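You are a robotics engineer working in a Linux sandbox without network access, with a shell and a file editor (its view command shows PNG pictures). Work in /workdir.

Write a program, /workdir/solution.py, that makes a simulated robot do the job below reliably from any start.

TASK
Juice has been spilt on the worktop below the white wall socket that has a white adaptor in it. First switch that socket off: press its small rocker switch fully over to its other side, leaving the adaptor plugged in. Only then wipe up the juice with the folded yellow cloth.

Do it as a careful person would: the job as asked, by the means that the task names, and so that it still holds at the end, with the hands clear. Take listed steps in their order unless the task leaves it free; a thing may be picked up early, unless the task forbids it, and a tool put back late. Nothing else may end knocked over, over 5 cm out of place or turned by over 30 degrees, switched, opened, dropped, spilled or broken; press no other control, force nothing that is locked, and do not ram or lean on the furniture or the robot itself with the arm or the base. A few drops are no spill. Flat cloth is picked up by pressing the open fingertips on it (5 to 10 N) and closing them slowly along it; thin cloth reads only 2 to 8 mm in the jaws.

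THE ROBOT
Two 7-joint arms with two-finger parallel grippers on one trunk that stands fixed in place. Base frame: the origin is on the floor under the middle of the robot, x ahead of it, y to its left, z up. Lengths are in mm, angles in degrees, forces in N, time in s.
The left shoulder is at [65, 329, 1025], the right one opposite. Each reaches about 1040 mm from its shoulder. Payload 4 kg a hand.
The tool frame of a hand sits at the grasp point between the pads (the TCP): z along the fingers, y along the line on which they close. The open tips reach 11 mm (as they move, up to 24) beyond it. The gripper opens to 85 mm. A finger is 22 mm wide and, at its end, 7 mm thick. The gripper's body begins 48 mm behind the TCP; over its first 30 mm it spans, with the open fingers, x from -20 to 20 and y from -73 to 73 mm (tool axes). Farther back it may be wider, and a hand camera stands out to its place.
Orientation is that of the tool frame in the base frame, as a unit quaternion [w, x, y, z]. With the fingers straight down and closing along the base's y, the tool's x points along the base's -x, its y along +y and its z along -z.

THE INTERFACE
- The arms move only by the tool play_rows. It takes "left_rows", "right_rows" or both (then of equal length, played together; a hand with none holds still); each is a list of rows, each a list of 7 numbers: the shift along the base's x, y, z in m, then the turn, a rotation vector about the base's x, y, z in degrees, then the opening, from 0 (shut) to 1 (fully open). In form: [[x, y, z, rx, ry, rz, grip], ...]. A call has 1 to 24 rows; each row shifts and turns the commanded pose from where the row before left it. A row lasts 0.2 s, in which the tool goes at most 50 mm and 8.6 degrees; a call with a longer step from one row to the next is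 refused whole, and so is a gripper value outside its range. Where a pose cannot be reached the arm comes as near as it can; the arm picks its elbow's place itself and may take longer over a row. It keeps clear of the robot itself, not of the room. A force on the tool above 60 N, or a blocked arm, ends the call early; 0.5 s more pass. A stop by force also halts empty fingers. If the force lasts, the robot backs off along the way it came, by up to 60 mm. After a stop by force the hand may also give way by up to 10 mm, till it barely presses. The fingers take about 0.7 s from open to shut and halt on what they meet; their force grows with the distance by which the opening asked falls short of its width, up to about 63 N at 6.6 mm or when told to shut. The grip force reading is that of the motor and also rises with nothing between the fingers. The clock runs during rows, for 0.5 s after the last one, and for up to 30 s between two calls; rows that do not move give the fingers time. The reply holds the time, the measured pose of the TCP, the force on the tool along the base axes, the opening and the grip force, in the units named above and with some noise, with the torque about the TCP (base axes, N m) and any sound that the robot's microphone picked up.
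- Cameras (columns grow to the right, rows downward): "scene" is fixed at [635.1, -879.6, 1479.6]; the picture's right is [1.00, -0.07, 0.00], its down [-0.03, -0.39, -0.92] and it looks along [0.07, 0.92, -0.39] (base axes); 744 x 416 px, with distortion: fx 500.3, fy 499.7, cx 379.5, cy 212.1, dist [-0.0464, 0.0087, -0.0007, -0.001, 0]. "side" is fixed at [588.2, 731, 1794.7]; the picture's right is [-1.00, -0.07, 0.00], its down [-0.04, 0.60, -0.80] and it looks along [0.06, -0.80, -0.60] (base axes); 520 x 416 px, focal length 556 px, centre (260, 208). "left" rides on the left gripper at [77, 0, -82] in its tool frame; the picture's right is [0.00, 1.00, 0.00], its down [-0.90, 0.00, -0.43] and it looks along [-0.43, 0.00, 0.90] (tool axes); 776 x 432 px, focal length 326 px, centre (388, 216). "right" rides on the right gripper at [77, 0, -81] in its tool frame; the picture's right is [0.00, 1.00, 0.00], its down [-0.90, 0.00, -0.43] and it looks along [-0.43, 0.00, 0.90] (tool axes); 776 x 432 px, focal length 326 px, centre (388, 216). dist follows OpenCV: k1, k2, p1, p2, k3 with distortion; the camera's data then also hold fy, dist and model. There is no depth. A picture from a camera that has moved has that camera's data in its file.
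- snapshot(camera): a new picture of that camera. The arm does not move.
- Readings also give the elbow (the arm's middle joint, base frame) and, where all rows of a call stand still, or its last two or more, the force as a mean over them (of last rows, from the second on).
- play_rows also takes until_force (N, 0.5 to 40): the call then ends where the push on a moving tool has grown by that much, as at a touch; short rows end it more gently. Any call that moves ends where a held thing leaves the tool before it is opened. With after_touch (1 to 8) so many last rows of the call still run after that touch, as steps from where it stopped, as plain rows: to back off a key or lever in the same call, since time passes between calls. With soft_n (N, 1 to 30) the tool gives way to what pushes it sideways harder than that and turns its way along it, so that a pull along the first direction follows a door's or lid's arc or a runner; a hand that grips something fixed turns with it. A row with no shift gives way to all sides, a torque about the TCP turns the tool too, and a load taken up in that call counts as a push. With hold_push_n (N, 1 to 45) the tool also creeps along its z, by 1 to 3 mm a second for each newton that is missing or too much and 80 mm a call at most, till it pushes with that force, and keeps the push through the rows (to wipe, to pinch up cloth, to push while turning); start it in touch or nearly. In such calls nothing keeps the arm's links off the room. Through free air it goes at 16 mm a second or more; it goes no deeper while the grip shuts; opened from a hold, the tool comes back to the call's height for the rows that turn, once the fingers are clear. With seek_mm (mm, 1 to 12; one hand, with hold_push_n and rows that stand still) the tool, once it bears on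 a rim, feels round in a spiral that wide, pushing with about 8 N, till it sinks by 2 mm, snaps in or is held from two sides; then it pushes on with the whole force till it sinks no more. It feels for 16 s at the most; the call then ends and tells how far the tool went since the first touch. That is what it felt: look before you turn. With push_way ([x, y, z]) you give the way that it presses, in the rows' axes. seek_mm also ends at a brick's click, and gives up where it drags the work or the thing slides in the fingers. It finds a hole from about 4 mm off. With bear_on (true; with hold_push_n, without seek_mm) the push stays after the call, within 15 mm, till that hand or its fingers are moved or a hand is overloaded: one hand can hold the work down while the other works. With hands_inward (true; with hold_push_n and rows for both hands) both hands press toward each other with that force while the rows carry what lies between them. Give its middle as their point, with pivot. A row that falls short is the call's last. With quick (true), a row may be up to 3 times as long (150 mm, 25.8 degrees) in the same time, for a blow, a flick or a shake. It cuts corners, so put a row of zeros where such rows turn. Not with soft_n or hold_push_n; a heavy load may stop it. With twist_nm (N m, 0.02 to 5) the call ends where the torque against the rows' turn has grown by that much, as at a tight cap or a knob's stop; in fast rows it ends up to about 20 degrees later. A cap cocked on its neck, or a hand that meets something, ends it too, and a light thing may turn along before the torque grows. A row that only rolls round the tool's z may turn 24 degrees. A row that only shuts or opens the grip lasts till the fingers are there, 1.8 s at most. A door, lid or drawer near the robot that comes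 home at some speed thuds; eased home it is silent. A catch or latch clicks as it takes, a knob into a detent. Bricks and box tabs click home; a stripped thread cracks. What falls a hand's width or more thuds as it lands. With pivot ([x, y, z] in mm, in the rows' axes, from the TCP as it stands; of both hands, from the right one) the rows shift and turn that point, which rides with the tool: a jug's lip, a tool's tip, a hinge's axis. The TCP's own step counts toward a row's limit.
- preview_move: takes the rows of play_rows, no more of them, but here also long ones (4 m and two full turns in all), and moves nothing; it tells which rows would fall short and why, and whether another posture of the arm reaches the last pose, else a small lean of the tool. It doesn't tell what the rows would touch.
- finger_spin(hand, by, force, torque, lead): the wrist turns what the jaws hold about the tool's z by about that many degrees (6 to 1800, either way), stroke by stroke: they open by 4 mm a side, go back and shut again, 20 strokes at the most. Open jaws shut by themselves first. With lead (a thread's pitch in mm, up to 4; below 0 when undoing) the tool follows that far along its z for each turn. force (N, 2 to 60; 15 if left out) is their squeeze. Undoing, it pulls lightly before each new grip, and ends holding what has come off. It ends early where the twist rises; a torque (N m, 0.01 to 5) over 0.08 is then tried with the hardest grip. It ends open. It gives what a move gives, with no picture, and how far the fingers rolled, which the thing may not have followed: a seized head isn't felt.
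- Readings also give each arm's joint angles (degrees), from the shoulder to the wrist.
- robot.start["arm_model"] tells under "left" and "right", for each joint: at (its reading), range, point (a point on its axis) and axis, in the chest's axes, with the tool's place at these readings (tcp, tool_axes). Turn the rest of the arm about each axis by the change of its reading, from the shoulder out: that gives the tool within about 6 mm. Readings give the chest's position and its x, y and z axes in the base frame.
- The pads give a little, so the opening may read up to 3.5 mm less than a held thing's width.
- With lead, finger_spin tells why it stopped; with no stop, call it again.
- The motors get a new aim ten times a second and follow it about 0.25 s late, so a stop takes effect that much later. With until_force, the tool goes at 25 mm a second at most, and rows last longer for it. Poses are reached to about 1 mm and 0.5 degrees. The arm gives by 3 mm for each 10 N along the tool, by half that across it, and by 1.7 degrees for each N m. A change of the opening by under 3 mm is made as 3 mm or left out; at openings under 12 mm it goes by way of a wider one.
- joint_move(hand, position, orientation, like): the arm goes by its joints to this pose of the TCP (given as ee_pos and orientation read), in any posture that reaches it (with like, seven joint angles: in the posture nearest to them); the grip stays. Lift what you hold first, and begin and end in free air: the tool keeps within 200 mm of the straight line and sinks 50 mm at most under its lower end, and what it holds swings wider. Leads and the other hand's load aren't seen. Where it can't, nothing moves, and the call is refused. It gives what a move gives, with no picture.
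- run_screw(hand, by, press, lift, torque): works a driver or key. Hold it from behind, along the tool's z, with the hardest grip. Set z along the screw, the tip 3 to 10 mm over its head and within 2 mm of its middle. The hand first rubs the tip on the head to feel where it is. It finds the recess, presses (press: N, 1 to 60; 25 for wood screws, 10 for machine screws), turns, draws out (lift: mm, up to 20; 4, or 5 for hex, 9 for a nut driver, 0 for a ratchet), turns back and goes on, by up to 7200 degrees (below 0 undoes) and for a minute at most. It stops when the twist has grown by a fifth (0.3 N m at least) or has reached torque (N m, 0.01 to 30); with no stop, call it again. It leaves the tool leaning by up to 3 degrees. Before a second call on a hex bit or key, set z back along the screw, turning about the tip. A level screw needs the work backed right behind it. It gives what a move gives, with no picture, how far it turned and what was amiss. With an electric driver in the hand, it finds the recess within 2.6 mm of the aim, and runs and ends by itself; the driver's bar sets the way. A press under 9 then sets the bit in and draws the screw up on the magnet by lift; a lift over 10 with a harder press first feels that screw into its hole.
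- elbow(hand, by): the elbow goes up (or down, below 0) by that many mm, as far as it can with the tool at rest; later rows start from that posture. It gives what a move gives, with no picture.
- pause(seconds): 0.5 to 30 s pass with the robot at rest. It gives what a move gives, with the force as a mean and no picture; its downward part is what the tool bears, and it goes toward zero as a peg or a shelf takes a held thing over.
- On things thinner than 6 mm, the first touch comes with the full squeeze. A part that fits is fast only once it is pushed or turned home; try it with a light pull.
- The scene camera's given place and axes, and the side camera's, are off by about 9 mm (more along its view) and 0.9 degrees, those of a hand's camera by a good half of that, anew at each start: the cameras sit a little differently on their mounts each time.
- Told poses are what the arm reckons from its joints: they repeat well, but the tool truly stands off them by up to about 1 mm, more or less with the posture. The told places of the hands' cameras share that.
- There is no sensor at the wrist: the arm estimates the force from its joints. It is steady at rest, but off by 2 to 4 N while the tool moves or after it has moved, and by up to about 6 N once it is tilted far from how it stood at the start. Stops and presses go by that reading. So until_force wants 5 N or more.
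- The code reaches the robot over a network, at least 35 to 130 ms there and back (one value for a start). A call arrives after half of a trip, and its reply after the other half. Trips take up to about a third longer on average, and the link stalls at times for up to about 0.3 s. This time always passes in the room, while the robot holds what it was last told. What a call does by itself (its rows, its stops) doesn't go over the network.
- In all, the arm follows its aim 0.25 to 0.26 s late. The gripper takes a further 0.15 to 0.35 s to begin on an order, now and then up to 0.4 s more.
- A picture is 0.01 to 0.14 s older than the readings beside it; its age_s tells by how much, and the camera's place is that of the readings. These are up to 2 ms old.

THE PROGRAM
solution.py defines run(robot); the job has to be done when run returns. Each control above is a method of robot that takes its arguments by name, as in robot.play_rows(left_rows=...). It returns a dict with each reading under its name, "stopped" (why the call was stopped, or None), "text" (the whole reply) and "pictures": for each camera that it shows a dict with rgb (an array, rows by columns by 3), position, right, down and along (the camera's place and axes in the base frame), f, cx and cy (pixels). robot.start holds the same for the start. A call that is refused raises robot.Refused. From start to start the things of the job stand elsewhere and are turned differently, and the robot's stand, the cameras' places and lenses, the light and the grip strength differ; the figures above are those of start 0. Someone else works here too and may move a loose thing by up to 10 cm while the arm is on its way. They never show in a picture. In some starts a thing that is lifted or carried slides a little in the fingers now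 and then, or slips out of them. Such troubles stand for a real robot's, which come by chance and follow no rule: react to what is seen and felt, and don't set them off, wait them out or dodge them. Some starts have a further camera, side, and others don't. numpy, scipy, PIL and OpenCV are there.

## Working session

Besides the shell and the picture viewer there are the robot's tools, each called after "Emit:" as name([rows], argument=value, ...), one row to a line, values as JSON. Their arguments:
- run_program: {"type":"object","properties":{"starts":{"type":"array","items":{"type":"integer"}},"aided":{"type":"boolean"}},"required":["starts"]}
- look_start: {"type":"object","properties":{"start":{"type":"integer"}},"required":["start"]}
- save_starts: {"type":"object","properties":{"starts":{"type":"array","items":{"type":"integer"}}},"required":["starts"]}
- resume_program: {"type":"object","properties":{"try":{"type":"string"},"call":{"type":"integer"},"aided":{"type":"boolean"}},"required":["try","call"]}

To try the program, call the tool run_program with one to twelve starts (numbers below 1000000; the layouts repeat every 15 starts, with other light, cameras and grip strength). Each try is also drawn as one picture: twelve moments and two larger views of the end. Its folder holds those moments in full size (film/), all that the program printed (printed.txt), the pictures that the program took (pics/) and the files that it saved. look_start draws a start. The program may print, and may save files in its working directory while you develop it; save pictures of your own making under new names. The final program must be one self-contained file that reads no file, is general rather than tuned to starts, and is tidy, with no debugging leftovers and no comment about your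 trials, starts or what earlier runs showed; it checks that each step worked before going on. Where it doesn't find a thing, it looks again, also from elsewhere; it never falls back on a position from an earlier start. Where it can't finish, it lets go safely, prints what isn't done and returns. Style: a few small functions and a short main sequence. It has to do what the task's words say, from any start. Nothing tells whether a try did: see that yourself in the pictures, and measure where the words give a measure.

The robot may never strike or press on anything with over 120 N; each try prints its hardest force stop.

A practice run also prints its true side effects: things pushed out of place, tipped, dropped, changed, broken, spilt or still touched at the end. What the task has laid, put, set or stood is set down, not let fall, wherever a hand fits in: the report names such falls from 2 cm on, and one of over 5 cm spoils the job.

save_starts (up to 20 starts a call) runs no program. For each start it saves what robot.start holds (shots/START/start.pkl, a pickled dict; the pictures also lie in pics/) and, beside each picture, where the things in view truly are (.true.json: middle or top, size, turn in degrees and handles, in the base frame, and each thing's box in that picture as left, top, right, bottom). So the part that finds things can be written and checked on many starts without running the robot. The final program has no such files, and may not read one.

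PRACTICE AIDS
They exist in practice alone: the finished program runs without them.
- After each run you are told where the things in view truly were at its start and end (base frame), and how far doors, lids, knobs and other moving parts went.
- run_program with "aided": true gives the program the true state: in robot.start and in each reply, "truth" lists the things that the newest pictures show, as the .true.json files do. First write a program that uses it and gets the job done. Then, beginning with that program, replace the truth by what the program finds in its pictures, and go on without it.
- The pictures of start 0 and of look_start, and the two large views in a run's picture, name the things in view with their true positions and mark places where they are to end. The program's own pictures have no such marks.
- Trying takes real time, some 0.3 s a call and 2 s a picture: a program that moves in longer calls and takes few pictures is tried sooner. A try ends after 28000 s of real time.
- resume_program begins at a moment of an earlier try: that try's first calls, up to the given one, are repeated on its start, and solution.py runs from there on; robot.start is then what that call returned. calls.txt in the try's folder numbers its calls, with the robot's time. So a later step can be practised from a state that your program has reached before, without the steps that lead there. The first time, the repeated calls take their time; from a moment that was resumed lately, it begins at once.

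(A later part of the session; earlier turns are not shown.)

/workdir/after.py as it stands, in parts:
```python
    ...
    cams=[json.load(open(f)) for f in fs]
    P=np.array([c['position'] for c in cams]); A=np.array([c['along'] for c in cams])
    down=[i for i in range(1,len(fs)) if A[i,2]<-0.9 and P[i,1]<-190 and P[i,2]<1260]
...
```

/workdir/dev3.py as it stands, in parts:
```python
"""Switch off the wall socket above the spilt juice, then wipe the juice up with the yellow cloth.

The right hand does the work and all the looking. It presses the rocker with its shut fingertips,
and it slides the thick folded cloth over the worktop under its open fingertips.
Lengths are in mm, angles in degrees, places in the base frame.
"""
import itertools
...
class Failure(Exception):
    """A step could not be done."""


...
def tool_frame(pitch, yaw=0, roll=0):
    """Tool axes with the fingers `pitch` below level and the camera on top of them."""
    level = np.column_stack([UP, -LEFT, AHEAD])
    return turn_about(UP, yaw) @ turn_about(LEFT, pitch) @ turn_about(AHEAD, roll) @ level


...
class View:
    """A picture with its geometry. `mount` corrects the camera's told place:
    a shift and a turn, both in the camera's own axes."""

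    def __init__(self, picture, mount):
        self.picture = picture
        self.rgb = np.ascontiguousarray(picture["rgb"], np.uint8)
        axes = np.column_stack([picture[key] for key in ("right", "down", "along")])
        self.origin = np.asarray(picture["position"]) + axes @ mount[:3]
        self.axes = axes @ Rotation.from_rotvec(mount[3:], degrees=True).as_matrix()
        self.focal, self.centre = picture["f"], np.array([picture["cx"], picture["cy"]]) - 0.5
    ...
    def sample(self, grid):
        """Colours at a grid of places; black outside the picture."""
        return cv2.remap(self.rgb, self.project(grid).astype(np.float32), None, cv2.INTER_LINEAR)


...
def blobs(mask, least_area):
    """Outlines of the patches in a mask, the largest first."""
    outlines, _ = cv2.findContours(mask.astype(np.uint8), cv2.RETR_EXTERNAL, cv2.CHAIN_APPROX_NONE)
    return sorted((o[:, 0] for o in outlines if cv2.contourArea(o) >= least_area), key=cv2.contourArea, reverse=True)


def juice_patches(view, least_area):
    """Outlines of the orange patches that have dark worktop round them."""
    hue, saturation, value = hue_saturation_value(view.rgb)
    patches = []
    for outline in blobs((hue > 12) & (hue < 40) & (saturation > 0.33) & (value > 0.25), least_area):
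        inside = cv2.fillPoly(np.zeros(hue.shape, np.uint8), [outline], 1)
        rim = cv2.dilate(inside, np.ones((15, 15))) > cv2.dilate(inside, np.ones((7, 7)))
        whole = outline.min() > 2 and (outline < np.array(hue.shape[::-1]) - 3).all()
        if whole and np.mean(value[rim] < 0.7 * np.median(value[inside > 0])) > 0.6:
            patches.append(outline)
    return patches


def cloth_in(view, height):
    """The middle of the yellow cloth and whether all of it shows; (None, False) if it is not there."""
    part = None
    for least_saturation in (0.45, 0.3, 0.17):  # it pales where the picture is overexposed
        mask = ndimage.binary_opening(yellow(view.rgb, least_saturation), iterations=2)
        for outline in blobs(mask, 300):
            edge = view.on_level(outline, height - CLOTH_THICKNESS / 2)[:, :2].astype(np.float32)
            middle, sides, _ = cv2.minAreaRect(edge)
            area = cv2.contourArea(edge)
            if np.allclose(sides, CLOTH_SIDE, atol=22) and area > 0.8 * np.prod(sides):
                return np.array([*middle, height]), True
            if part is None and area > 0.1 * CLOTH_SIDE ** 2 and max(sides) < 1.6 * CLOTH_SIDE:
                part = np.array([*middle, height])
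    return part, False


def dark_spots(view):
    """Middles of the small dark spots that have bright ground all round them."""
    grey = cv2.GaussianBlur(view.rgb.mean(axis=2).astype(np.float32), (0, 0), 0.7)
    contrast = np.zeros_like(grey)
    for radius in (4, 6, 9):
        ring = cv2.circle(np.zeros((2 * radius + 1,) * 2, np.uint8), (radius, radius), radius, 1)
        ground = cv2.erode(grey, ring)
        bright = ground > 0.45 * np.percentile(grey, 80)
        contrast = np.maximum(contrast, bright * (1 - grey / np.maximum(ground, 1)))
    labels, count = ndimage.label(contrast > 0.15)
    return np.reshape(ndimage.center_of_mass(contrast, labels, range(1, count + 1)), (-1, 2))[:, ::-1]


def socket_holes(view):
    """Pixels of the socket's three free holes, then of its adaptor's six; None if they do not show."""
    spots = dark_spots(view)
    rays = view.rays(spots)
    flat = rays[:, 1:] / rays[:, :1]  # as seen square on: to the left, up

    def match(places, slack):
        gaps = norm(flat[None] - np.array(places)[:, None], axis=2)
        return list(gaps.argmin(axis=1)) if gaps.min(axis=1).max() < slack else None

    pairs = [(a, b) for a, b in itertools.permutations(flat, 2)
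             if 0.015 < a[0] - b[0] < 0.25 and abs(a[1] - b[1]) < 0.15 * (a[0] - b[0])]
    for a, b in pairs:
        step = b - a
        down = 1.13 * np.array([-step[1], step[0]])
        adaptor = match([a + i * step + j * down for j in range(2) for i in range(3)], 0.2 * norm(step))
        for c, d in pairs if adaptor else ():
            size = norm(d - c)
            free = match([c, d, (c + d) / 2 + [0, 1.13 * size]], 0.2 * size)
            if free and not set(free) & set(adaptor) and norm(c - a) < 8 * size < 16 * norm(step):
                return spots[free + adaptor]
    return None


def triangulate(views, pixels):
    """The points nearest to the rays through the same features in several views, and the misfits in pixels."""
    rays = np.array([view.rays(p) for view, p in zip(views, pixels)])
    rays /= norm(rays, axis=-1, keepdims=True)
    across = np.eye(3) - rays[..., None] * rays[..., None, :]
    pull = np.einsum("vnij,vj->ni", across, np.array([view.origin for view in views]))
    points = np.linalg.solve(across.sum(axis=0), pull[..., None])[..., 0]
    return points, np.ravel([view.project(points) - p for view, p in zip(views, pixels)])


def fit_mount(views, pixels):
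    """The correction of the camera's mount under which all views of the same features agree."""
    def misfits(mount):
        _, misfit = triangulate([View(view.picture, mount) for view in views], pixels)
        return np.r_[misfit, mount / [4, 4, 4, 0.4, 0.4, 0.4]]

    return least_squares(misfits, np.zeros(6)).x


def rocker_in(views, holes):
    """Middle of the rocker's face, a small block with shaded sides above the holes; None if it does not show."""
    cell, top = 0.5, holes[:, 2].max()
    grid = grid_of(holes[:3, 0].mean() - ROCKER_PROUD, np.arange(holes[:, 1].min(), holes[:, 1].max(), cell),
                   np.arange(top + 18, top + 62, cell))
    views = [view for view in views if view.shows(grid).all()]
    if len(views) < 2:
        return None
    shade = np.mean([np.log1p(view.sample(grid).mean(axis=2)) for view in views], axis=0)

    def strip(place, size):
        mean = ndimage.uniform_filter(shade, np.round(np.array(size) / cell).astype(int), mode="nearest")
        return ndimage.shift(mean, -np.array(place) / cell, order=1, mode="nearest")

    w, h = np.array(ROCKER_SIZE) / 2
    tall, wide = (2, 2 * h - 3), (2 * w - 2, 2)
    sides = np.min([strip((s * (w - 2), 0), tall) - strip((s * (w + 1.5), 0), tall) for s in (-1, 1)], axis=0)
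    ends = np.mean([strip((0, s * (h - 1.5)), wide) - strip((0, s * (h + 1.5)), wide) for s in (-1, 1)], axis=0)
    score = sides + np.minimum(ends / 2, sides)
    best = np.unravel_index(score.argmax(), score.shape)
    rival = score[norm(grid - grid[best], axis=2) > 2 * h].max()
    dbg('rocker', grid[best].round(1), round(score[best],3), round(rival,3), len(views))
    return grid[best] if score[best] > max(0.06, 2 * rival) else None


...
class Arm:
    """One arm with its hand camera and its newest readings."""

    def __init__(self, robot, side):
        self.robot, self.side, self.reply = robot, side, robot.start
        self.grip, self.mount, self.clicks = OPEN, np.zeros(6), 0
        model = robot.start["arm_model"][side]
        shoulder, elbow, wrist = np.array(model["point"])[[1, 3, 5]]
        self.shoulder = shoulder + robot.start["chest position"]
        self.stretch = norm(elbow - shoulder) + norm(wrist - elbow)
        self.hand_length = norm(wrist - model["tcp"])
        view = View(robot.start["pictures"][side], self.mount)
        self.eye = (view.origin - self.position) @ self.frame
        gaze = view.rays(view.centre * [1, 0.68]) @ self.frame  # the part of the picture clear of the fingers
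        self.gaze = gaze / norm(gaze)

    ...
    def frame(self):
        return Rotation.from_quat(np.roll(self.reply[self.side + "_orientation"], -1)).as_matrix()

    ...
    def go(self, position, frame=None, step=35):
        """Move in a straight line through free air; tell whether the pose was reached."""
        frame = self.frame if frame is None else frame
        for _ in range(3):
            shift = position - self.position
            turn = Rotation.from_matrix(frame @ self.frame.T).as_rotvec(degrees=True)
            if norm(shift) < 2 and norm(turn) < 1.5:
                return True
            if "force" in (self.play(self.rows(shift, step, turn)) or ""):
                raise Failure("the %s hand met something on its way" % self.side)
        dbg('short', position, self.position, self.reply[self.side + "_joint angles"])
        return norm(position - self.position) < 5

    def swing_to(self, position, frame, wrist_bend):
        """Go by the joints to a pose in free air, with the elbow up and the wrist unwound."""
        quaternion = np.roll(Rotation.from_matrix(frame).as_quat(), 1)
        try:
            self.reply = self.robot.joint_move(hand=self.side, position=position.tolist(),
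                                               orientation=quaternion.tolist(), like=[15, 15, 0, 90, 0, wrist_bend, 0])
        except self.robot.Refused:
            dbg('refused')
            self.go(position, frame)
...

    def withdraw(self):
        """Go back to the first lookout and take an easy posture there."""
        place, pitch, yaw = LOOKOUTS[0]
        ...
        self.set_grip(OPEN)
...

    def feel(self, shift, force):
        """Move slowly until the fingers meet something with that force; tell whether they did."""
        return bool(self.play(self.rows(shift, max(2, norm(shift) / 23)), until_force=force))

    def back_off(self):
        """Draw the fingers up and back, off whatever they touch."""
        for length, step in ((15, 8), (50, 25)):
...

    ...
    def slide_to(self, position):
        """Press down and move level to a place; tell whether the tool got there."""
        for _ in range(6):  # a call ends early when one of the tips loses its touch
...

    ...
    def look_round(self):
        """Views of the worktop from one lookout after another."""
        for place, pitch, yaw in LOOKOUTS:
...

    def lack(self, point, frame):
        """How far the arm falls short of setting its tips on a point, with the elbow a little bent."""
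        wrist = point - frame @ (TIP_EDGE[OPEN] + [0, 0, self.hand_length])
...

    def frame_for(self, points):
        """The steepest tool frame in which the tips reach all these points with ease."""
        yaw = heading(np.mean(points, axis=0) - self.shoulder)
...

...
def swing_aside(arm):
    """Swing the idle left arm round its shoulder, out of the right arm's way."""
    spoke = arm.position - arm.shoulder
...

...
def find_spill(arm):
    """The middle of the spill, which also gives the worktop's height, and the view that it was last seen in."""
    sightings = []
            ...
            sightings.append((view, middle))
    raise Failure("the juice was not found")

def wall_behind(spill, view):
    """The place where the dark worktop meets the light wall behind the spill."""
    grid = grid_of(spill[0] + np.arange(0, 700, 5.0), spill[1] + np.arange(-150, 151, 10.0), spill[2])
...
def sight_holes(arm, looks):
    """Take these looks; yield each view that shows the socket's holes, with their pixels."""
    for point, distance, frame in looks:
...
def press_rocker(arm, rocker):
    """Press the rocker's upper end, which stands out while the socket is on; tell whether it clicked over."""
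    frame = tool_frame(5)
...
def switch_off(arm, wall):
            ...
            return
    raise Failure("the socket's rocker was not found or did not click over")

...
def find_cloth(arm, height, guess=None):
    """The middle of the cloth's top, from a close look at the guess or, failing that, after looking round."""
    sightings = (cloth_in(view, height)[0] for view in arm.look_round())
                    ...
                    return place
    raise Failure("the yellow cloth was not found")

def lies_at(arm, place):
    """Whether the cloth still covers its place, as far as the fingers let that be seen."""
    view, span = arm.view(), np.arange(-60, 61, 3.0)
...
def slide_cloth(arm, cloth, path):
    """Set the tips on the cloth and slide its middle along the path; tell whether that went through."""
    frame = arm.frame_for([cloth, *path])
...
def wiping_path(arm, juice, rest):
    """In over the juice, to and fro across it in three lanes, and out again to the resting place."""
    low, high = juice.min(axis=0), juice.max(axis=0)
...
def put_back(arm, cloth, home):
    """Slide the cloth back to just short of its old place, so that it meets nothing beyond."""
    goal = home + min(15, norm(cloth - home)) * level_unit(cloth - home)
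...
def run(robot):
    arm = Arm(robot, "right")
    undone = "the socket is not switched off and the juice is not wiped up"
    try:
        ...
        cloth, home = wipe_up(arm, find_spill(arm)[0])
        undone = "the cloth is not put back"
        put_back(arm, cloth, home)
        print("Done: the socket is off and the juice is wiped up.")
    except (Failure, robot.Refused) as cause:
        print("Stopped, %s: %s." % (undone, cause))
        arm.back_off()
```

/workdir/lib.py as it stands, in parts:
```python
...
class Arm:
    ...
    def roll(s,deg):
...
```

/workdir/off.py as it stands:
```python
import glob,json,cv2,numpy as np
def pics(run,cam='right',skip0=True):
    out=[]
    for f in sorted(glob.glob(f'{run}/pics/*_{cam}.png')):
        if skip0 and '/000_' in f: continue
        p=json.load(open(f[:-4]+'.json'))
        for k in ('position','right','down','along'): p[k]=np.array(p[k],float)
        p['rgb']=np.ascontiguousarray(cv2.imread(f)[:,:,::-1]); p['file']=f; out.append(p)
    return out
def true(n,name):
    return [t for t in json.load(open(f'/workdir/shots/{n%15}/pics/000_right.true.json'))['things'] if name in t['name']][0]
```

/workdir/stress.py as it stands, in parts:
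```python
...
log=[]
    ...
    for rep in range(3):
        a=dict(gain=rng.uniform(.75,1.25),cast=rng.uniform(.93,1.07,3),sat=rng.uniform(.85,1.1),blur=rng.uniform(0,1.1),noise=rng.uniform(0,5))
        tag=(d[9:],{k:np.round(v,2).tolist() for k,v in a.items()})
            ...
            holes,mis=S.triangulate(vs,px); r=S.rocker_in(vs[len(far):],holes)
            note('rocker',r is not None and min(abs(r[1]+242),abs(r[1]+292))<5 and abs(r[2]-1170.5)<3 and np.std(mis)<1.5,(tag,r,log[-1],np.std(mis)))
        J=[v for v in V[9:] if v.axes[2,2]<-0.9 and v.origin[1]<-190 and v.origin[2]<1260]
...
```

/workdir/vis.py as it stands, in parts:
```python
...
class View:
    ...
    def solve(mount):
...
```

```bash
cd /workdir && cp solution.py dev4.py && cat > solution.py <<'E'
"""Switch off the wall socket above the spilt juice, then wipe the juice up with the yellow cloth.

The right hand does the work and all the looking. It presses the rocker with its shut fingertips,
and it slides the thick folded cloth over the worktop under its open fingertips.
Lengths are in mm, angles in degrees, places in the base frame.
"""
import itertools

import cv2
import numpy as np
from numpy.linalg import norm
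from scipy import ndimage
from scipy.optimize import least_squares
from scipy.spatial.transform import Rotation

AHEAD, LEFT, UP = np.eye(3)
OPEN, SHUT = 1.0, 0.0
TIP_EDGE = {OPEN: np.array([-11, 0, 11]), SHUT: np.array([-11, 0, 24])}  # lower edge of the tips, tool axes
LOOKOUTS = [((500, -120, 1270), 42, 12), ((580, -320, 1230), 42, 0),  # the tool's place, pitch and yaw
            ((480, 40, 1270), 55, 35), ((440, -300, 1270), 60, 0)]
ORANGE_HUES, YELLOW_HUES = (12, 38), (38, 72)
ROCKER_SIZE, ROCKER_PROUD = (11, 18), 8  # width and height; how far it stands out of the plate
CLOTH_SIDE, CLOTH_THICKNESS = 165, 20
LONGEST_DRAG = 200  # the tips creep on the cloth, so they are set on it anew after this far


class Failure(Exception):
    """A step could not be done."""


def turn_about(axis, angle):
    return Rotation.from_rotvec(axis * angle, degrees=True).as_matrix()


def tool_frame(pitch, yaw=0, roll=0):
    """Tool axes with the fingers `pitch` below level and the camera on top of them."""
    level = np.column_stack([UP, -LEFT, AHEAD])
    return turn_about(UP, yaw) @ turn_about(LEFT, pitch) @ turn_about(AHEAD, roll) @ level


def heading(vector):
    return np.degrees(np.arctan2(vector[1], vector[0]))


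def level_unit(vector):
    return turn_about(UP, heading(vector)) @ AHEAD


def grid_of(xs, ys, zs):
    return np.stack(np.meshgrid(xs, ys, zs, indexing="ij"), axis=-1).squeeze()


# ---------------------------------------------------------------- seeing

class View:
    """A picture with its geometry. `mount` corrects the camera's told place:
    a shift and a turn, both in the camera's own axes."""

    def __init__(self, picture, mount):
        self.picture = picture
        self.rgb = np.ascontiguousarray(picture["rgb"], np.uint8)
        axes = np.column_stack([picture[key] for key in ("right", "down", "along")])
        self.origin = np.asarray(picture["position"]) + axes @ mount[:3]
        self.axes = axes @ Rotation.from_rotvec(mount[3:], degrees=True).as_matrix()
        self.focal, self.centre = picture["f"], np.array([picture["cx"], picture["cy"]]) - 0.5

    def project(self, points):
        local = (np.asarray(points) - self.origin) @ self.axes
        return self.centre + self.focal * local[..., :2] / np.maximum(local[..., 2:], 1.0)

    def rays(self, pixels):
        flat = (np.asarray(pixels, float) - self.centre) / self.focal
        return np.concatenate([flat, np.ones_like(flat[..., :1])], axis=-1) @ self.axes.T

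    def on_level(self, pixels, height):
        rays = self.rays(pixels)
        return self.origin + rays * (height - self.origin[2]) / np.minimum(rays[..., 2:], -1e-3)

    def shows(self, points):
        return (abs(self.project(points) / self.centre - 1) < 0.98).all(axis=-1)

    def sample(self, grid):
        """Colours at a grid of places; black outside the picture."""
        return cv2.remap(self.rgb, self.project(grid).astype(np.float32), None, cv2.INTER_LINEAR)


def coloured(rgb, hues, least_saturation, least_value):
    """Mask of the pixels that have such a colour."""
    smooth = cv2.GaussianBlur(rgb.astype(np.float32) / 255, (0, 0), 0.8)
    hue, saturation, value = cv2.split(cv2.cvtColor(smooth, cv2.COLOR_RGB2HSV))
    return (hue > hues[0]) & (hue < hues[1]) & (saturation > least_saturation) & (value > least_value)


def yellows(rgb):
    """Masks of the cloth's yellow, from rich to as pale as overexposure makes it."""
    return [coloured(rgb, YELLOW_HUES, *least) for least in ((0.45, 0.3), (0.3, 0.6), (0.17, 0.88))]


def blobs(mask, least_area):
    """Outlines of the patches in a mask, the largest first."""
    outlines, _ = cv2.findContours(mask.astype(np.uint8), cv2.RETR_EXTERNAL, cv2.CHAIN_APPROX_NONE)
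    return sorted((o[:, 0] for o in outlines if cv2.contourArea(o) >= least_area), key=cv2.contourArea, reverse=True)


def juice_patches(view, least_area):
    """Outlines of the orange patches that have dark worktop round them."""
    value, patches = view.rgb.max(axis=2), []
    for outline in blobs(coloured(view.rgb, ORANGE_HUES, 0.33, 0.25), least_area):
        inside = cv2.fillPoly(np.zeros(value.shape, np.uint8), [outline], 1)
        rim = cv2.dilate(inside, np.ones((15, 15))) > cv2.dilate(inside, np.ones((7, 7)))
        whole = outline.min() > 2 and (outline < np.array(value.shape[::-1]) - 3).all()
        if whole and np.mean(value[rim] < 0.7 * np.median(value[inside > 0])) > 0.6:
            patches.append(outline)
    return patches


def cloth_in(view, height):
    """The middle of the yellow cloth and whether all of it shows; (None, False) if it is not there."""
    part = None
    for mask in yellows(view.rgb):
        for outline in blobs(ndimage.binary_opening(mask, iterations=2), 300):
            edge = view.on_level(outline, height - CLOTH_THICKNESS / 2)[:, :2].astype(np.float32)
            middle, sides, _ = cv2.minAreaRect(edge)
            area = cv2.contourArea(edge)
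            if np.allclose(sides, CLOTH_SIDE, atol=22) and area > 0.8 * np.prod(sides):
                return np.array([*middle, height]), True
            if part is None and area > 0.1 * CLOTH_SIDE ** 2 and max(sides) < 1.6 * CLOTH_SIDE:
                part = np.array([*middle, height])
    return part, False


def dark_spots(view):
    """Middles of the small dark spots that have bright ground all round them."""
    grey = cv2.GaussianBlur(view.rgb.mean(axis=2).astype(np.float32), (0, 0), 0.7)
    contrast = np.zeros_like(grey)
    for radius in (4, 6, 9):
        ring = cv2.circle(np.zeros((2 * radius + 1,) * 2, np.uint8), (radius, radius), radius, 1)
        ground = cv2.erode(grey, ring)
        bright = ground > 0.45 * np.percentile(grey, 80)
        contrast = np.maximum(contrast, bright * (1 - grey / np.maximum(ground, 1)))
    labels, count = ndimage.label(contrast > 0.15)
    return np.reshape(ndimage.center_of_mass(contrast, labels, range(1, count + 1)), (-1, 2))[:, ::-1]


def socket_holes(view):
    """Pixels of the socket's three free holes, then of its adaptor's six; None if they do not show."""
    spots = dark_spots(view)
    rays = view.rays(spots)
    flat = rays[:, 1:] / rays[:, :1]  # as seen square on: to the left, up

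    def match(places, slack):
        gaps = norm(flat[None] - np.array(places)[:, None], axis=2)
        return list(gaps.argmin(axis=1)) if gaps.min(axis=1).max() < slack else None

    pairs = [(a, b) for a, b in itertools.permutations(flat, 2)
             if 0.015 < a[0] - b[0] < 0.25 and abs(a[1] - b[1]) < 0.15 * (a[0] - b[0])]
    for a, b in pairs:
        step = b - a
        down = 1.13 * np.array([-step[1], step[0]])
        adaptor = match([a + i * step + j * down for j in range(2) for i in range(3)], 0.2 * norm(step))
        for c, d in pairs if adaptor else ():
            size = norm(d - c)
            free = match([c, d, (c + d) / 2 + [0, 1.13 * size]], 0.2 * size)
            if free and not set(free) & set(adaptor) and norm(c - a) < 8 * size < 16 * norm(step):
                return spots[free + adaptor]
    return None


def triangulate(views, pixels):
    """The points nearest to the rays through the same features in several views, and the misfits in pixels."""
    rays = np.array([view.rays(p) for view, p in zip(views, pixels)])
    rays /= norm(rays, axis=-1, keepdims=True)
    across = np.eye(3) - rays[..., None] * rays[..., None, :]
    pull = np.einsum("vnij,vj->ni", across, np.array([view.origin for view in views]))
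    points = np.linalg.solve(across.sum(axis=0), pull[..., None])[..., 0]
    return points, np.ravel([view.project(points) - p for view, p in zip(views, pixels)])


def fit_mount(views, pixels):
    """The correction of the camera's mount under which all views of the same features agree."""
    def misfits(mount):
        _, misfit = triangulate([View(view.picture, mount) for view in views], pixels)
        return np.r_[misfit, mount / [4, 4, 4, 0.4, 0.4, 0.4]]

    return least_squares(misfits, np.zeros(6)).x


def rocker_in(views, holes):
    """Middle of the rocker's face, a small block with shaded sides above the holes; None if it does not show."""
    cell, top = 0.5, holes[:, 2].max()
    grid = grid_of(holes[:3, 0].mean() - ROCKER_PROUD, np.arange(holes[:, 1].min(), holes[:, 1].max(), cell),
                   np.arange(top + 18, top + 62, cell))
    views = [view for view in views if view.shows(grid).all()]
    if len(views) < 2:
        return None
    shade = np.mean([np.log1p(view.sample(grid).mean(axis=2)) for view in views], axis=0)

    def strip(place, size):
        mean = ndimage.uniform_filter(shade, np.round(np.array(size) / cell).astype(int), mode="nearest")
        return ndimage.shift(mean, -np.array(place) / cell, order=1, mode="nearest")

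    w, h = np.array(ROCKER_SIZE) / 2
    tall, wide = (2, 2 * h - 3), (2 * w - 2, 2)
    sides = np.min([strip((s * (w - 2), 0), tall) - strip((s * (w + 1.5), 0), tall) for s in (-1, 1)], axis=0)
    ends = np.mean([strip((0, s * (h - 1.5)), wide) - strip((0, s * (h + 1.5)), wide) for s in (-1, 1)], axis=0)
    score = sides + np.minimum(ends / 2, sides)
    best = np.unravel_index(score.argmax(), score.shape)
    rival = score[norm(grid - grid[best], axis=2) > 2 * h].max()
    return grid[best] if score[best] > max(0.015, 2 * rival) else None


# ---------------------------------------------------------------- moving

class Arm:
    """One arm with its hand camera and its newest readings."""

    def __init__(self, robot, side):
        self.robot, self.side, self.reply = robot, side, robot.start
        self.grip, self.mount, self.clicks_heard = OPEN, np.zeros(6), 0
        model = robot.start["arm_model"][side]
        shoulder, elbow, wrist = np.array(model["point"])[[1, 3, 5]]
        self.shoulder = shoulder + robot.start["chest position"]
        self.stretch = norm(elbow - shoulder) + norm(wrist - elbow)
        self.hand_length = norm(wrist - model["tcp"])
        view = View(robot.start["pictures"][side], self.mount)
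        self.eye = (view.origin - self.position) @ self.frame
        gaze = view.rays(view.centre * [1, 0.68]) @ self.frame  # the part of the picture clear of the fingers
        self.gaze = gaze / norm(gaze)

    @property
    def position(self):
        return np.array(self.reply[self.side + "_ee_pos"], float)

    @property
    def frame(self):
        return Rotation.from_quat(np.roll(self.reply[self.side + "_orientation"], -1)).as_matrix()

    @property
    def tip(self):
        return self.position + self.frame @ TIP_EDGE[self.grip]

    def rows(self, shift=np.zeros(3), step=1, turn=np.zeros(3)):
        count = int(max(1, np.ceil(norm(shift) / step), np.ceil(norm(turn) / 7)))
        return [[*(shift / count / 1000), *(turn / count), self.grip]] * count

    def play(self, rows, **options):
        """Play any number of rows; tell why they were stopped, or "" if they were not."""
        for first in range(0, len(rows), 24):
            part = np.array(rows[first:first + 24], float).tolist()
            self.reply = self.robot.play_rows(**{self.side + "_rows": part}, **options)
            self.clicks_heard += "click" in str(self.reply.get("heard"))
            if self.reply["stopped"]:
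                return self.reply["stopped"]
        return ""

    def set_grip(self, grip):
        if grip != self.grip:
            self.grip = grip
            self.play(self.rows())

    def go(self, position, frame=None, step=35):
        """Move in a straight line through free air; tell whether the place was reached."""
        frame = self.frame if frame is None else frame
        for _ in range(3):
            shift = position - self.position
            turn = Rotation.from_matrix(frame @ self.frame.T).as_rotvec(degrees=True)
            if norm(shift) < 2 and norm(turn) < 1.5:
                break
            if "force" in self.play(self.rows(shift, step, turn)):
                raise Failure("the %s hand met something on its way" % self.side)
        return norm(position - self.position) < 5

    def swing_to(self, position, frame, wrist_bend):
        """Go by the joints to a pose in free air, with the elbow up and the wrist unwound."""
        quaternion = np.roll(Rotation.from_matrix(frame).as_quat(), 1)
        try:
            self.reply = self.robot.joint_move(hand=self.side, position=position.tolist(),
                                               orientation=quaternion.tolist(), like=[15, 15, 0, 90, 0, wrist_bend, 0])
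        except self.robot.Refused:
            self.go(position, frame)

    def withdraw(self):
        """Go back to the first lookout and take an easy posture there."""
        place, pitch, yaw = LOOKOUTS[0]
        if self.position[0] > place[0]:
            self.go(place + 150 * AHEAD)
        self.set_grip(OPEN)
        self.swing_to(np.array(place, float), tool_frame(pitch, yaw), 45)

    def back_off(self):
        """Draw the fingers up and back, off whatever they touch."""
        for length, step in ((15, 8), (50, 25)):
            self.play(self.rows(length * (UP - self.frame[:, 2]), step))

    def feel(self, shift, force):
        """Move slowly until the fingers meet something with that force; tell whether they did."""
        return bool(self.play(self.rows(shift, max(2, norm(shift) / 23)), until_force=force))

    def slide_to(self, position):
        """Press down and move level to a place; tell whether the tool got there."""
        for _ in range(6):  # a call ends early when one of the tips loses its touch
            shift = (position - self.position) * [1, 1, 0]
            if norm(shift) < 8:
                return True
            stopped = self.play(self.rows() * 2 + self.rows(shift, 10), hold_push_n=10, push_way=[0, 0, -1])
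            if "force" in stopped or self.position[2] < position[2] - 0.7 * CLOTH_THICKNESS:
                break
        return False

    def lack(self, point, frame):
        """How far the arm falls short of setting its tips on a point, with the elbow a little bent."""
        wrist = point - frame @ (TIP_EDGE[OPEN] + [0, 0, self.hand_length])
        return norm(wrist - self.shoulder) - (self.stretch - 15)

    def frame_for(self, points):
        """The steepest tool frame in which the tips reach all these points with ease."""
        yaw = heading(np.mean(points, axis=0) - self.shoulder)
        for pitch in range(70, 24, -5):
            frame = tool_frame(pitch, yaw)
            if all(self.lack(point, frame) < -25 for point in points):
                break
        return frame

    def view(self):
        return View(self.robot.snapshot(camera=self.side)["pictures"][self.side], self.mount)

    def viewpoint(self, point, distance, frame):
        return point - frame @ (self.eye + distance * self.gaze)

    def look_at(self, point, distance, frame):
        self.go(self.viewpoint(point, distance, frame), frame)
        return self.view()

    def look_down_at(self, point):
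        """A close view of a place on the worktop; a twisted wrist is unwound first."""
        joints = self.reply[self.side + "_joint angles"]
        if abs(joints[4]) > 90 or abs(joints[6]) > 130:
            self.back_off()
            self.withdraw()
        steep = norm((point - self.shoulder)[:2]) < self.stretch + 200
        return self.look_at(point, 320, tool_frame(55 if steep else 42, heading(point - self.shoulder)))

    def look_round(self):
        """Views of the worktop from one lookout after another."""
        for place, pitch, yaw in LOOKOUTS:
            self.go(np.array(place), tool_frame(pitch, yaw))
            yield self.view()


def swing_aside(arm):
    """Swing the idle left arm round its shoulder, out of the right arm's way."""
    spoke = arm.position - arm.shoulder
    turn = turn_about(UP, max(0, 20 - heading(spoke)))
    arm.go(arm.shoulder + turn @ spoke, turn @ arm.frame)


# ---------------------------------------------------------------- the socket

def find_spill(arm):
    """The middle of the spill, which also gives the worktop's height, and the view that it was last seen in."""
    sightings = []
    for view in arm.look_round():
        for outline in juice_patches(view, 150)[:3]:
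            moments = cv2.moments(outline)
            middle = np.array([[moments["m10"], moments["m01"]]]) / moments["m00"]
            for other, other_middle in (s for s in sightings if s[0] is not view):
                points, misfit = triangulate([view, other], [middle, other_middle])
                if abs(misfit).max() < 8 and 600 < points[0, 2] < 1100:
                    return points[0], view
            sightings.append((view, middle))
    raise Failure("the juice was not found")


def wall_behind(spill, view):
    """The place where the dark worktop meets the light wall behind the spill."""
    grid = grid_of(spill[0] + np.arange(0, 700, 5.0), spill[1] + np.arange(-150, 151, 10.0), spill[2])
    brightness = np.median(view.sample(grid).mean(axis=2), axis=1)
    return grid[ndimage.gaussian_filter1d(brightness, 2, order=1).argmax()].mean(axis=0)


def sight_holes(arm, looks):
    """Take these looks; yield each view that shows the socket's holes, with their pixels."""
    for look in looks:
        view = arm.look_at(*look)
        pixels = socket_holes(view)
        if pixels is not None:
            yield view, pixels


def find_rocker(arm, wall):
    """Find the socket on the wall, calibrate the camera on its holes, and find its rocker; None if that fails."""
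    sweep = [(wall + [0, left, up], 380, tool_frame(0)) for up in (250, 340) for left in (40, -70, 150, -160)]
    arm.swing_to(arm.viewpoint(*sweep[0]), tool_frame(0), -45)
    far = list(itertools.islice(sight_holes(arm, sweep), 2))
    if len(far) < 2:
        return None
    middle = triangulate(*zip(*far))[0].mean(axis=0)
    if abs(middle[0] - wall[0]) > 120:
        return None
    frames = [tool_frame(pitch, 0, roll) for pitch, roll in ((-12, 0), (0, 40), (0, -40), (15, 0), (5, 0))]
    near = list(sight_holes(arm, [(middle + 30 * UP, 230, frame) for frame in frames]))
    if len(near) < 4:
        return None
    views, pixels = zip(*far, *near)
    mount = fit_mount(views, pixels)
    views = [View(view.picture, mount) for view in views]
    holes, misfit = triangulate(views, pixels)
    if np.std(misfit) > 1.5:
        return None
    arm.mount = mount
    return rocker_in(views[len(far):], holes)


def press_rocker(arm, rocker):
    """Press the rocker's upper end, which stands out while the socket is on; tell whether it clicked over."""
    frame, clicks = tool_frame(5), arm.clicks_heard
    before = rocker - 25 * AHEAD - frame @ TIP_EDGE[SHUT]
    arm.set_grip(SHUT)
    for force in (12, 26, 40):
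        if not arm.go(before, frame):
            break
        arm.feel((32 + 0.4 * force) * AHEAD, force)
        on_plate = arm.tip[0] > rocker[0] + 2
        arm.go(before, frame, step=10)
        if arm.clicks_heard > clicks or on_plate:
            break
    return arm.clicks_heard > clicks


def switch_off(arm, wall):
    """Find the rocker and press it, each time from slightly other places, until it has clicked over."""
    for attempt in range(3):
        rocker = find_rocker(arm, wall + attempt * np.array([15, 20, 0]))
        clicked = rocker is not None and press_rocker(arm, rocker)
        arm.withdraw()
        if clicked:
            return
    raise Failure("the socket's rocker was not found or did not click over")


# ---------------------------------------------------------------- the cloth

def find_cloth(arm, height, guess=None):
    """The middle of the cloth's top, from a close look at the guess or, failing that, after looking round."""
    sightings = (cloth_in(view, height)[0] for view in arm.look_round())
    for place in itertools.chain([guess], sightings):
        for _ in range(3):
            if place is not None:
                place, whole = cloth_in(arm.look_down_at(place), height)
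                if whole:
                    return place
    raise Failure("the yellow cloth was not found")


def lies_at(arm, place):
    """Whether the cloth still covers its place, as far as the fingers let that be seen."""
    view, span = arm.view(), np.arange(-60, 61, 3.0)
    grid = grid_of(place[0] + span, place[1] + span, place[2])
    across, down = np.moveaxis(view.project(grid) / view.centre - 1, -1, 0)
    beside_fingers = abs(across) < 0.18 if arm.grip == OPEN else (abs(across) > 0.22) & (down < 0.4)
    clear = view.shows(grid) & ((down < 0.05) | beside_fingers) & (norm(grid - place, axis=2) < 60)
    return np.any(yellows(view.sample(grid)), axis=0)[clear].sum() > 0.85 * clear.sum()


def slide_cloth(arm, cloth, path):
    """Set the tips on the cloth and slide its middle along the path; tell whether that went through."""
    frame = arm.frame_for([cloth, *path])
    nearer = np.clip(arm.lack(cloth, frame), 0, 65)  # a far cloth is drawn in by its near side
    arm.set_grip(OPEN if nearer < 20 else SHUT)
    contact = cloth - nearer * level_unit(cloth - arm.shoulder)
    arm.go(contact + 22 * UP - frame @ TIP_EDGE[arm.grip], frame)
    touched = arm.feel(-45 * UP, 6) and abs(arm.tip[2] - cloth[2]) < CLOTH_THICKNESS / 2 and lies_at(arm, cloth)
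    offset = arm.position - cloth
    done = touched and all(arm.slide_to(point + offset) for point in path)
    arm.go(arm.position + 40 * UP, step=10)
    arm.set_grip(OPEN)
    return done


def bring_cloth(arm, guess, goal, slack):
    """Slide the cloth to the goal in short legs, looking for it before and after each; tell where it lies."""
    for _ in range(8):
        cloth = find_cloth(arm, guess[2], guess)
        way = goal - cloth
        if norm(way) < slack:
            return cloth
        end = cloth + way * min(1, LONGEST_DRAG / norm(way))
        guess = end if slide_cloth(arm, cloth, [end]) else cloth
    raise Failure("the cloth did not slide along")


def juice_near(arm, spill):
    """The edge points of the juice that shows at and round the spill's place."""
    view = arm.look_down_at(spill)
    edges = [view.on_level(outline, spill[2]) for outline in juice_patches(view, 12)]
    return [point for edge in edges if norm(edge - spill, axis=1).min() < 110 for point in edge]


def wiping_path(arm, juice, rest):
    """In over the juice, to and fro across it in three lanes, and out again to the resting place."""
    low, high = np.min(juice, axis=0), np.max(juice, axis=0)
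    middle = np.array([*(low + high)[:2] / 2, rest[2]])
    along = level_unit(middle - arm.shoulder) * np.clip(max(high - low) / 2, 45, 80)
    across = np.cross(UP, along) / 2
    lanes = [(-1, 1), (1, 1), (1, 0), (-1, 0), (-1, -1), (1, -1)]
    return [middle, *(middle + a * along + b * across for a, b in lanes), middle, rest]


def wipe_up(arm, spill, cloth):
    """Wipe, set the cloth aside and look, until no juice shows; tell where the cloth lies."""
    rest = spill + CLOTH_THICKNESS * UP + 195 * level_unit(cloth - spill)
    juice = juice_near(arm, spill)
    for _ in range(5):
        cloth = bring_cloth(arm, cloth, rest, 60)
        wiped = slide_cloth(arm, cloth, wiping_path(arm, juice or [spill], rest))
        cloth = bring_cloth(arm, rest, rest, 50)
        juice = juice_near(arm, spill)
        if wiped and not juice:
            return cloth
    raise Failure("the wiping did not clear it")


def put_back(arm, cloth, home):
    """Slide the cloth back to just short of its old place, so that it meets nothing beyond."""
    goal = home + min(15, norm(cloth - home)) * level_unit(cloth - home)
    goal -= max(0, arm.lack(goal, arm.frame_for([goal]))) * level_unit(goal - arm.shoulder)
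    bring_cloth(arm, cloth, goal, 18)


def run(robot):
    arm = Arm(robot, "right")
    undone = "the socket is not switched off and the juice is not wiped up"
    try:
        swing_aside(Arm(robot, "left"))
        arm.withdraw()
        switch_off(arm, wall_behind(*find_spill(arm)))
        undone = "the juice is not wiped up"
        spill, _ = find_spill(arm)  # anew, as the camera is calibrated now
        home = find_cloth(arm, spill[2] + CLOTH_THICKNESS)
        cloth = wipe_up(arm, spill, home)
        undone = "the cloth is not put back"
        put_back(arm, cloth, home)
        print("Done: the socket is off and the juice is wiped up.")
    except (Failure, robot.Refused) as cause:
        print("Stopped, %s: %s." % (undone, cause))
        arm.back_off()
E
cp solution.py final1.py; awk 'length>120' solution.py; python3 -m pyflakes solution.py 2>/dev/null; sed -i 's/,log\[-1\],/,/' stress.py; python3 stress.py 1; python3 stress.py 2
```

```text
FAIL clean (('start101', {'gain': 1.01, 'cast': [1.06, 0.95, 1.06], 'sat': 0.93, 'blur': 0.47, 'noise': 4.14}), [array([328.08695652,  85.69565217])])
FAIL clean (('start214', {'gain': 0.9, 'cast': [1.05, 0.98, 1.03], 'sat': 1.08, 'blur': 0.88, 'noise': 1.59}), [array([284.83870968, 163.16129032])])
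FAIL rocker (('start214', {'gain': 1.14, 'cast': [1.0, 1.05, 1.0], 'sat': 1.07, 'blur': 0.96, 'noise': 1.89}), None, np.float64(0.261011597424524))
FAIL juice (('start214', {'gain': 1.14, 'cast': [1.0, 1.05, 1.0], 'sat': 1.07, 'blur': 0.96, 'noise': 1.89}), 0)
{'spill': [45, 45], 'far holes': [90, 90], 'near holes': [225, 225], 'rocker': [44, 45], 'juice': [44, 45], 'clean': [43, 45], 'cloth': [45, 45]}
FAIL rocker (('start214', {'gain': 1.19, 'cast': [0.95, 1.02, 1.01], 'sat': 0.99, 'blur': 0.21, 'noise': 0.45}), None, np.float64(0.25002138213345765))
FAIL juice (('start214', {'gain': 1.19, 'cast': [0.95, 1.02, 1.01], 'sat': 0.99, 'blur': 0.21, 'noise': 0.45}), 0)
{'spill': [45, 45], 'far holes': [90, 90], 'near holes': [225, 225], 'rocker': [44, 45], 'juice': [44, 45], 'clean': [45, 45], 'cloth': [45, 45]}
```

```bash
cd /workdir && cat > st2.py <<'E'
import numpy as np,cv2,re,types
from off import pics
src=open('solution.py').read()
def variant(*reps):
    s=src.replace("    return grid[best] if score[best] > max(0.015, 2 * rival) else None","    return grid[best].round(1), round(score[best],3), round(rival,3)")
    for a,b in reps:
        assert a in s; s=s.replace(a,b)
    m=types.ModuleType('m'); exec(s,m.__dict__); return m
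A=variant(); B=variant(("np.log1p(view.sample(grid).mean(axis=2))","np.log1p(view.sample(grid).min(axis=2).astype(float))"))
for run in ('runs/014_start214','runs/014_start220'):
  P=pics(run)[2:9]
  print([int(np.median(p['rgb'][80:130,330:460])) for p in P])
  for gain in (1,1.1,1.15,1.2,1.3):
    V=[A.View(dict(p,rgb=np.clip(p['rgb']*gain,0,255).astype(np.uint8)),np.zeros(6)) for p in P]
    H=[(v,A.socket_holes(v)) for v in V]; n=sum(h is not None for v,h in H)
    vs,px=zip(*[x for x in H if x[1] is not None]); m=A.fit_mount(vs,px); vs=[A.View(v.picture,m) for v in vs]
    holes,_=A.triangulate(vs,px)
    print(gain,n,A.rocker_in(vs[2:],holes),B.rocker_in(vs[2:],holes))
E
python3 st2.py 2>&1 | sed 's/np.float64//g; s/array//g'
```

```text
[244, 235, 235, 249, 250, 255, 254]
1 7 (([1073.9, -241.2, 1170.2]), (0.076), (0.009)) (([1073.9, -241.2, 1170.2]), (0.086), (0.014))
1.1 7 (([1073.9, -241.1, 1169.7]), (0.031), (0.005)) (([1073.9, -241.1, 1170.2]), (0.048), (0.009))
1.15 7 (([1074. , -241.6, 1169.7]), (0.015), (0.002)) (([1074. , -241.1, 1169.2]), (0.028), (0.005))
1.2 7 (([1074. , -242.1, 1170.2]), (0.005), (0.001)) (([1074. , -241.6, 1170.2]), (0.01), (0.003))
1.3 7 (([1074.1, -242.6, 1169.8]), (0.0), (0.0)) (([1074.1, -242.6, 1169.8]), (0.0), (0.0))
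[183, 180, 201, 203, 216, 218, 221]
1 7 (([1073.6, -237.9, 1172.1]), (0.134), (0.018)) (([1073.6, -237.9, 1172.1]), (0.152), (0.017))
1.1 7 (([1073.6, -237.9, 1172.1]), (0.126), (0.018)) (([1073.6, -237.9, 1172.1]), (0.149), (0.016))
1.15 7 (([1073.6, -237.9, 1172.1]), (0.111), (0.016)) (([1073.6, -237.9, 1172.1]), (0.143), (0.019))
1.2 7 (([1073.6, -237.9, 1172.2]), (0.087), (0.014)) (([1073.6, -237.9, 1172.2]), (0.127), (0.016))
1.3 7 (([1073.6, -238.4, 1172.7]), (0.034), (0.005)) (([1073.6, -237.9, 1172.2]), (0.062), (0.007))
```

```bash
cd /workdir && python3 - <<'E'
s=open('solution.py').read()
def rep(a,b):
    global s
    assert s.count(a)==1,(s.count(a),a)
    s=s.replace(a,b)
rep("    shade = np.mean([np.log1p(view.sample(grid).mean(axis=2)) for view in views], axis=0)\n",
    "    shade = np.mean([np.log(view.sample(grid).min(axis=2) + 1.0) for view in views], axis=0)  # least overexposed colour\n")
rep("score[best] > max(0.015, 2 * rival)","score[best] > 2 * max(rival, 0)")
rep('''    """Outlines of the orange patches that have dark worktop round them."""
    value, patches = view.rgb.max(axis=2), []
''','''    """Outlines of the orange patches that have dark worktop round them and are not a shaded edge of the cloth."""
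    value, cloth, patches = view.rgb.max(axis=2), yellows(view.rgb)[0], []
''')
rep('''        if whole and np.mean(value[rim] < 0.7 * np.median(value[inside > 0])) > 0.6:
''','''        on_dark = np.mean(value[rim] < 0.7 * np.median(value[inside > 0])) > 0.6
        if whole and on_dark and cloth[rim].sum() < 0.25 * inside.sum():
''')
open('solution.py','w').write(s)
E
awk 'length>120' solution.py; sed -i 's/cast=rng.uniform(.93,1.07,3)/cast=rng.uniform(.91,1.09,3)/' stress.py; for i in 1 2 3 4; do python3 stress.py $i > st_$i.txt & done; wait; cat st_?.txt | cut -c1-260
```

```text
FAIL cloth ('start101', {'gain': 1.01, 'cast': [1.08, 0.94, 1.08], 'sat': 0.93, 'blur': 0.47, 'noise': 4.14})
FAIL juice (('start99', {'gain': 1.15, 'cast': [0.94, 1.08, 1.06], 'sat': 0.9, 'blur': 1.04, 'noise': 2.85}), 0)
FAIL spill ('start213', {'gain': 0.78, 'cast': [0.95, 1.08, 0.94], 'sat': 1.01, 'blur': 0.69, 'noise': 2.34})
FAIL juice (('start213', {'gain': 0.78, 'cast': [0.95, 1.08, 0.94], 'sat': 1.01, 'blur': 0.69, 'noise': 2.34}), 0)
FAIL spill ('start214', {'gain': 1.14, 'cast': [1.0, 1.06, 1.0], 'sat': 1.07, 'blur': 0.96, 'noise': 1.89})
FAIL juice (('start214', {'gain': 1.14, 'cast': [1.0, 1.06, 1.0], 'sat': 1.07, 'blur': 0.96, 'noise': 1.89}), 0)
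{'spill': [43, 45], 'far holes': [90, 90], 'near holes': [225, 225], 'rocker': [45, 45], 'juice': [42, 45], 'clean': [45, 45], 'cloth': [44, 45]}
FAIL spill ('start101', {'gain': 0.88, 'cast': [0.96, 1.06, 0.93], 'sat': 1.0, 'blur': 0.8, 'noise': 0.94})
FAIL juice (('start101', {'gain': 0.88, 'cast': [0.96, 1.06, 0.93], 'sat': 1.0, 'blur': 0.8, 'noise': 0.94}), 0)
FAIL spill ('start96', {'gain': 0.91, 'cast': [0.94, 1.06, 0.96], 'sat': 1.01, 'blur': 0.96, 'noise': 2.73})
FAIL juice (('start96', {'gain': 0.91, 'cast': [0.94, 1.06, 0.96], 'sat': 1.01, 'blur': 0.96, 'noise': 2.73}), 0)
FAIL cloth ('start99', {'gain': 1.21, 'cast': [1.08, 0.91, 0.98], 'sat': 1.03, 'blur': 0.79, 'noise': 0.64})
FAIL spill ('start211', {'gain': 1.13, 'cast': [0.94, 1.08, 1.08], 'sat': 0.97, 'blur': 0.01, 'noise': 1.64})
FAIL juice (('start211', {'gain': 1.13, 'cast': [0.94, 1.08, 1.08], 'sat': 0.97, 'blur': 0.01, 'noise': 1.64}), 0)
FAIL juice (('start214', {'gain': 1.19, 'cast': [0.93, 1.02, 1.01], 'sat': 0.99, 'blur': 0.21, 'noise': 0.45}), 0)
{'spill': [42, 45], 'far holes': [90, 90], 'near holes': [225, 225], 'rocker': [45, 45], 'juice': [41, 45], 'clean': [45, 45], 'cloth': [44, 45]}
FAIL juice (('start99', {'gain': 1.15, 'cast': [0.92, 1.07, 1.05], 'sat': 1.05, 'blur': 0.09, 'noise': 1.03}), 0)
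FAIL spill ('start211', {'gain': 1.09, 'cast': [0.93, 1.08, 1.08], 'sat': 0.97, 'blur': 0.37, 'noise': 1.92})
FAIL juice (('start211', {'gain': 1.09, 'cast': [0.93, 1.08, 1.08], 'sat': 0.97, 'blur': 0.37, 'noise': 1.92}), 0)
{'spill': [44, 45], 'far holes': [90, 90], 'near holes': [225, 225], 'rocker': [45, 45], 'juice': [43, 45], 'clean': [45, 45], 'cloth': [45, 45]}
FAIL juice (('start101', {'gain': 1.22, 'cast': [1.0, 1.09, 0.92], 'sat': 1.0, 'blur': 0.41, 'noise': 4.01}), 0)
FAIL cloth ('start102', {'gain': 0.81, 'cast': [1.04, 0.92, 1.07], 'sat': 1.03, 'blur': 0.74, 'noise': 4.05})
FAIL spill ('start107', {'gain': 0.83, 'cast': [0.91, 1.03, 1.02], 'sat': 1.01, 'blur': 0.92, 'noise': 0.75})
FAIL juice (('start107', {'gain': 0.83, 'cast': [0.91, 1.03, 1.02], 'sat': 1.01, 'blur': 0.92, 'noise': 0.75}), 0)
FAIL spill ('start214', {'gain': 1.23, 'cast': [1.02, 1.03, 1.08], 'sat': 0.95, 'blur': 0.37, 'noise': 1.64})
FAIL juice (('start214', {'gain': 1.23, 'cast': [1.02, 1.03, 1.08], 'sat': 0.95, 'blur': 0.37, 'noise': 1.64}), 0)
FAIL spill ('start220', {'gain': 0.77, 'cast': [0.93, 1.07, 0.97], 'sat': 0.97, 'blur': 0.75, 'noise': 3.83})
FAIL juice (('start220', {'gain': 0.77, 'cast': [0.93, 1.07, 0.97], 'sat': 0.97, 'blur': 0.75, 'noise': 3.83}), 0)
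FAIL spill ('start224', {'gain': 0.96, 'cast': [0.91, 1.01, 0.92], 'sat': 0.86, 'blur': 0.07, 'noise': 2.59})
FAIL juice (('start224', {'gain': 0.96, 'cast': [0.91, 1.01, 0.92], 'sat': 0.86, 'blur': 0.07, 'noise': 2.59}), 0)
{'spill': [41, 45], 'far holes': [90, 90], 'near holes': [225, 225], 'rocker': [45, 45], 'juice': [40, 45], 'clean': [45, 45], 'cloth': [44, 45]}
```

```bash
cd /workdir && cp solution.py final2.py && sed -n 44,54p runs/014_start215/calls.txt && cat >> solution.py <<'E'


def swing_aside(arm):
    right = Arm(arm.robot, "right")
    print("tip", right.tip)
    arm.robot.play_rows(right_rows=[[0.5, 0, 0, 0, 0, 0, 1]])
E
```

```text
44 73.0 s play_rows
45 76.3 s play_rows
46 76.4 s snapshot
47 81.6 s play_rows
48 83.7 s play_rows
49 86.9 s play_rows
50 88.5 s play_rows
51 89.9 s play_rows
52 93.0 s play_rows
53 94.6 s play_rows
54 97.8 s play_rows
```

Emit:
resume_program(try="014_start215", call=48)

```text
start 215: the program crashed; ended at 84 s after 0 calls; force stops 0; side effects: folded cloth is still touched; picture: runs/015_start215/film.png
truly, at the start (base frame, mm): wall socket switch middle [1074.0, -242.0, 1168.0], turned to 24.0 degrees (shut 0.0, open 24.0); folded cleaning cloth middle [799.0, 67.0, 910.0], turned 28.0 degrees; mixer bottle cap middle [187.0, -636.0, 1208.0], turned -140.0 degrees
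truly, at the end (base frame, mm): wall socket switch middle [1074.0, -242.0, 1170.0], turned to 0.0 degrees (shut 0.0, open 24.0); folded cleaning cloth middle [699.0, -187.0, 910.0], turned 28.0 degrees; cleaning cloth middle [584.0, 676.0, 970.0], its own corners [[467.0, 786.0, 965.0], [472.0, 572.0, 976.0], [717.0, 584.0, 987.0], [694.0, 766.0, 928.0]], 87% lying open; plug adaptor middle [1057.0, -280.0, 1112.0], turned -90.0 degrees; dishwasher power button middle [354.0, -75.0, 776.0], slid to -0.0 (shut 0.0, open 3.0); plastic dish drainer middle [682.0, 462.0, 949.0], turned -96.0 degrees; dishwasher start button middle [357.0, -30.0, 753.0], slid to -0.0 (shut 0.0, open 3.0); dishwasher half load button middle [359.0, 8.0, 753.0], slid to -0.0 (shut 0.0, open 3.0)
truly, parts that move: wall socket switch turns from 0 (shut) to 24 (open) degrees: 24 at the start, -0 to 24 on the way, 0 at the end; dishwasher power button slides from 0 (shut) to 3 (open) mm: -0 at the start, -0 to -0 on the way, -0 at the end; dishwasher start button slides from 0 (shut) to 3 (open) mm: -0 at the start, -0 to -0 on the way, -0 at the end; dishwasher half load button slides from 0 (shut) to 3 (open) mm: -0 at the start, -0 to -0 on the way, -0 at the end
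Traceback (most recent call last):
  File "solution.py", line 532, in run
    arm = Arm(robot, "right")
  File "solution.py", line 226, in __init__
    view = View(robot.start["pictures"][side], self.mount)
                ~~~~~~~~~~~~~~~~~~~~~~~^^^^^^
KeyError: 'right'
```

```bash
cd /workdir && cp final2.py solution.py && tail -22 solution.py && grep -n -i -e dbg -e 'open(' -e 'start [0-9]' solution.py; tail -4 runs/015*/calls.txt
```

```text
    goal = home + min(15, norm(cloth - home)) * level_unit(cloth - home)
    goal -= max(0, arm.lack(goal, arm.frame_for([goal]))) * level_unit(goal - arm.shoulder)
    bring_cloth(arm, cloth, goal, 18)


def run(robot):
    arm = Arm(robot, "right")
    undone = "the socket is not switched off and the juice is not wiped up"
    try:
        swing_aside(Arm(robot, "left"))
        arm.withdraw()
        switch_off(arm, wall_behind(*find_spill(arm)))
        undone = "the juice is not wiped up"
        spill, _ = find_spill(arm)  # anew, as the camera is calibrated now
        home = find_cloth(arm, spill[2] + CLOTH_THICKNESS)
        cloth = wipe_up(arm, spill, home)
        undone = "the cloth is not put back"
        put_back(arm, cloth, home)
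        print("Done: the socket is off and the juice is wiped up.")
    except (Failure, robot.Refused) as cause:
        print("Stopped, %s: %s." % (undone, cause))
        arm.back_off()
45 76.3 s play_rows
46 76.4 s snapshot
47 81.6 s play_rows
48 83.7 s play_rows
```

```bash
cd /workdir && cat >> solution.py <<'E'


def swing_aside(arm):
    print("tip", Arm(arm.robot, "right").tip)
    arm.robot.play_rows(right_rows=[[0.5, 0, 0, 0, 0, 0, 1]])


real_run = run


def run(robot):
    robot.start["pictures"]["left"] = robot.start["pictures"]["right"]
    real_run(robot)
E
```

```text
(no output)
```

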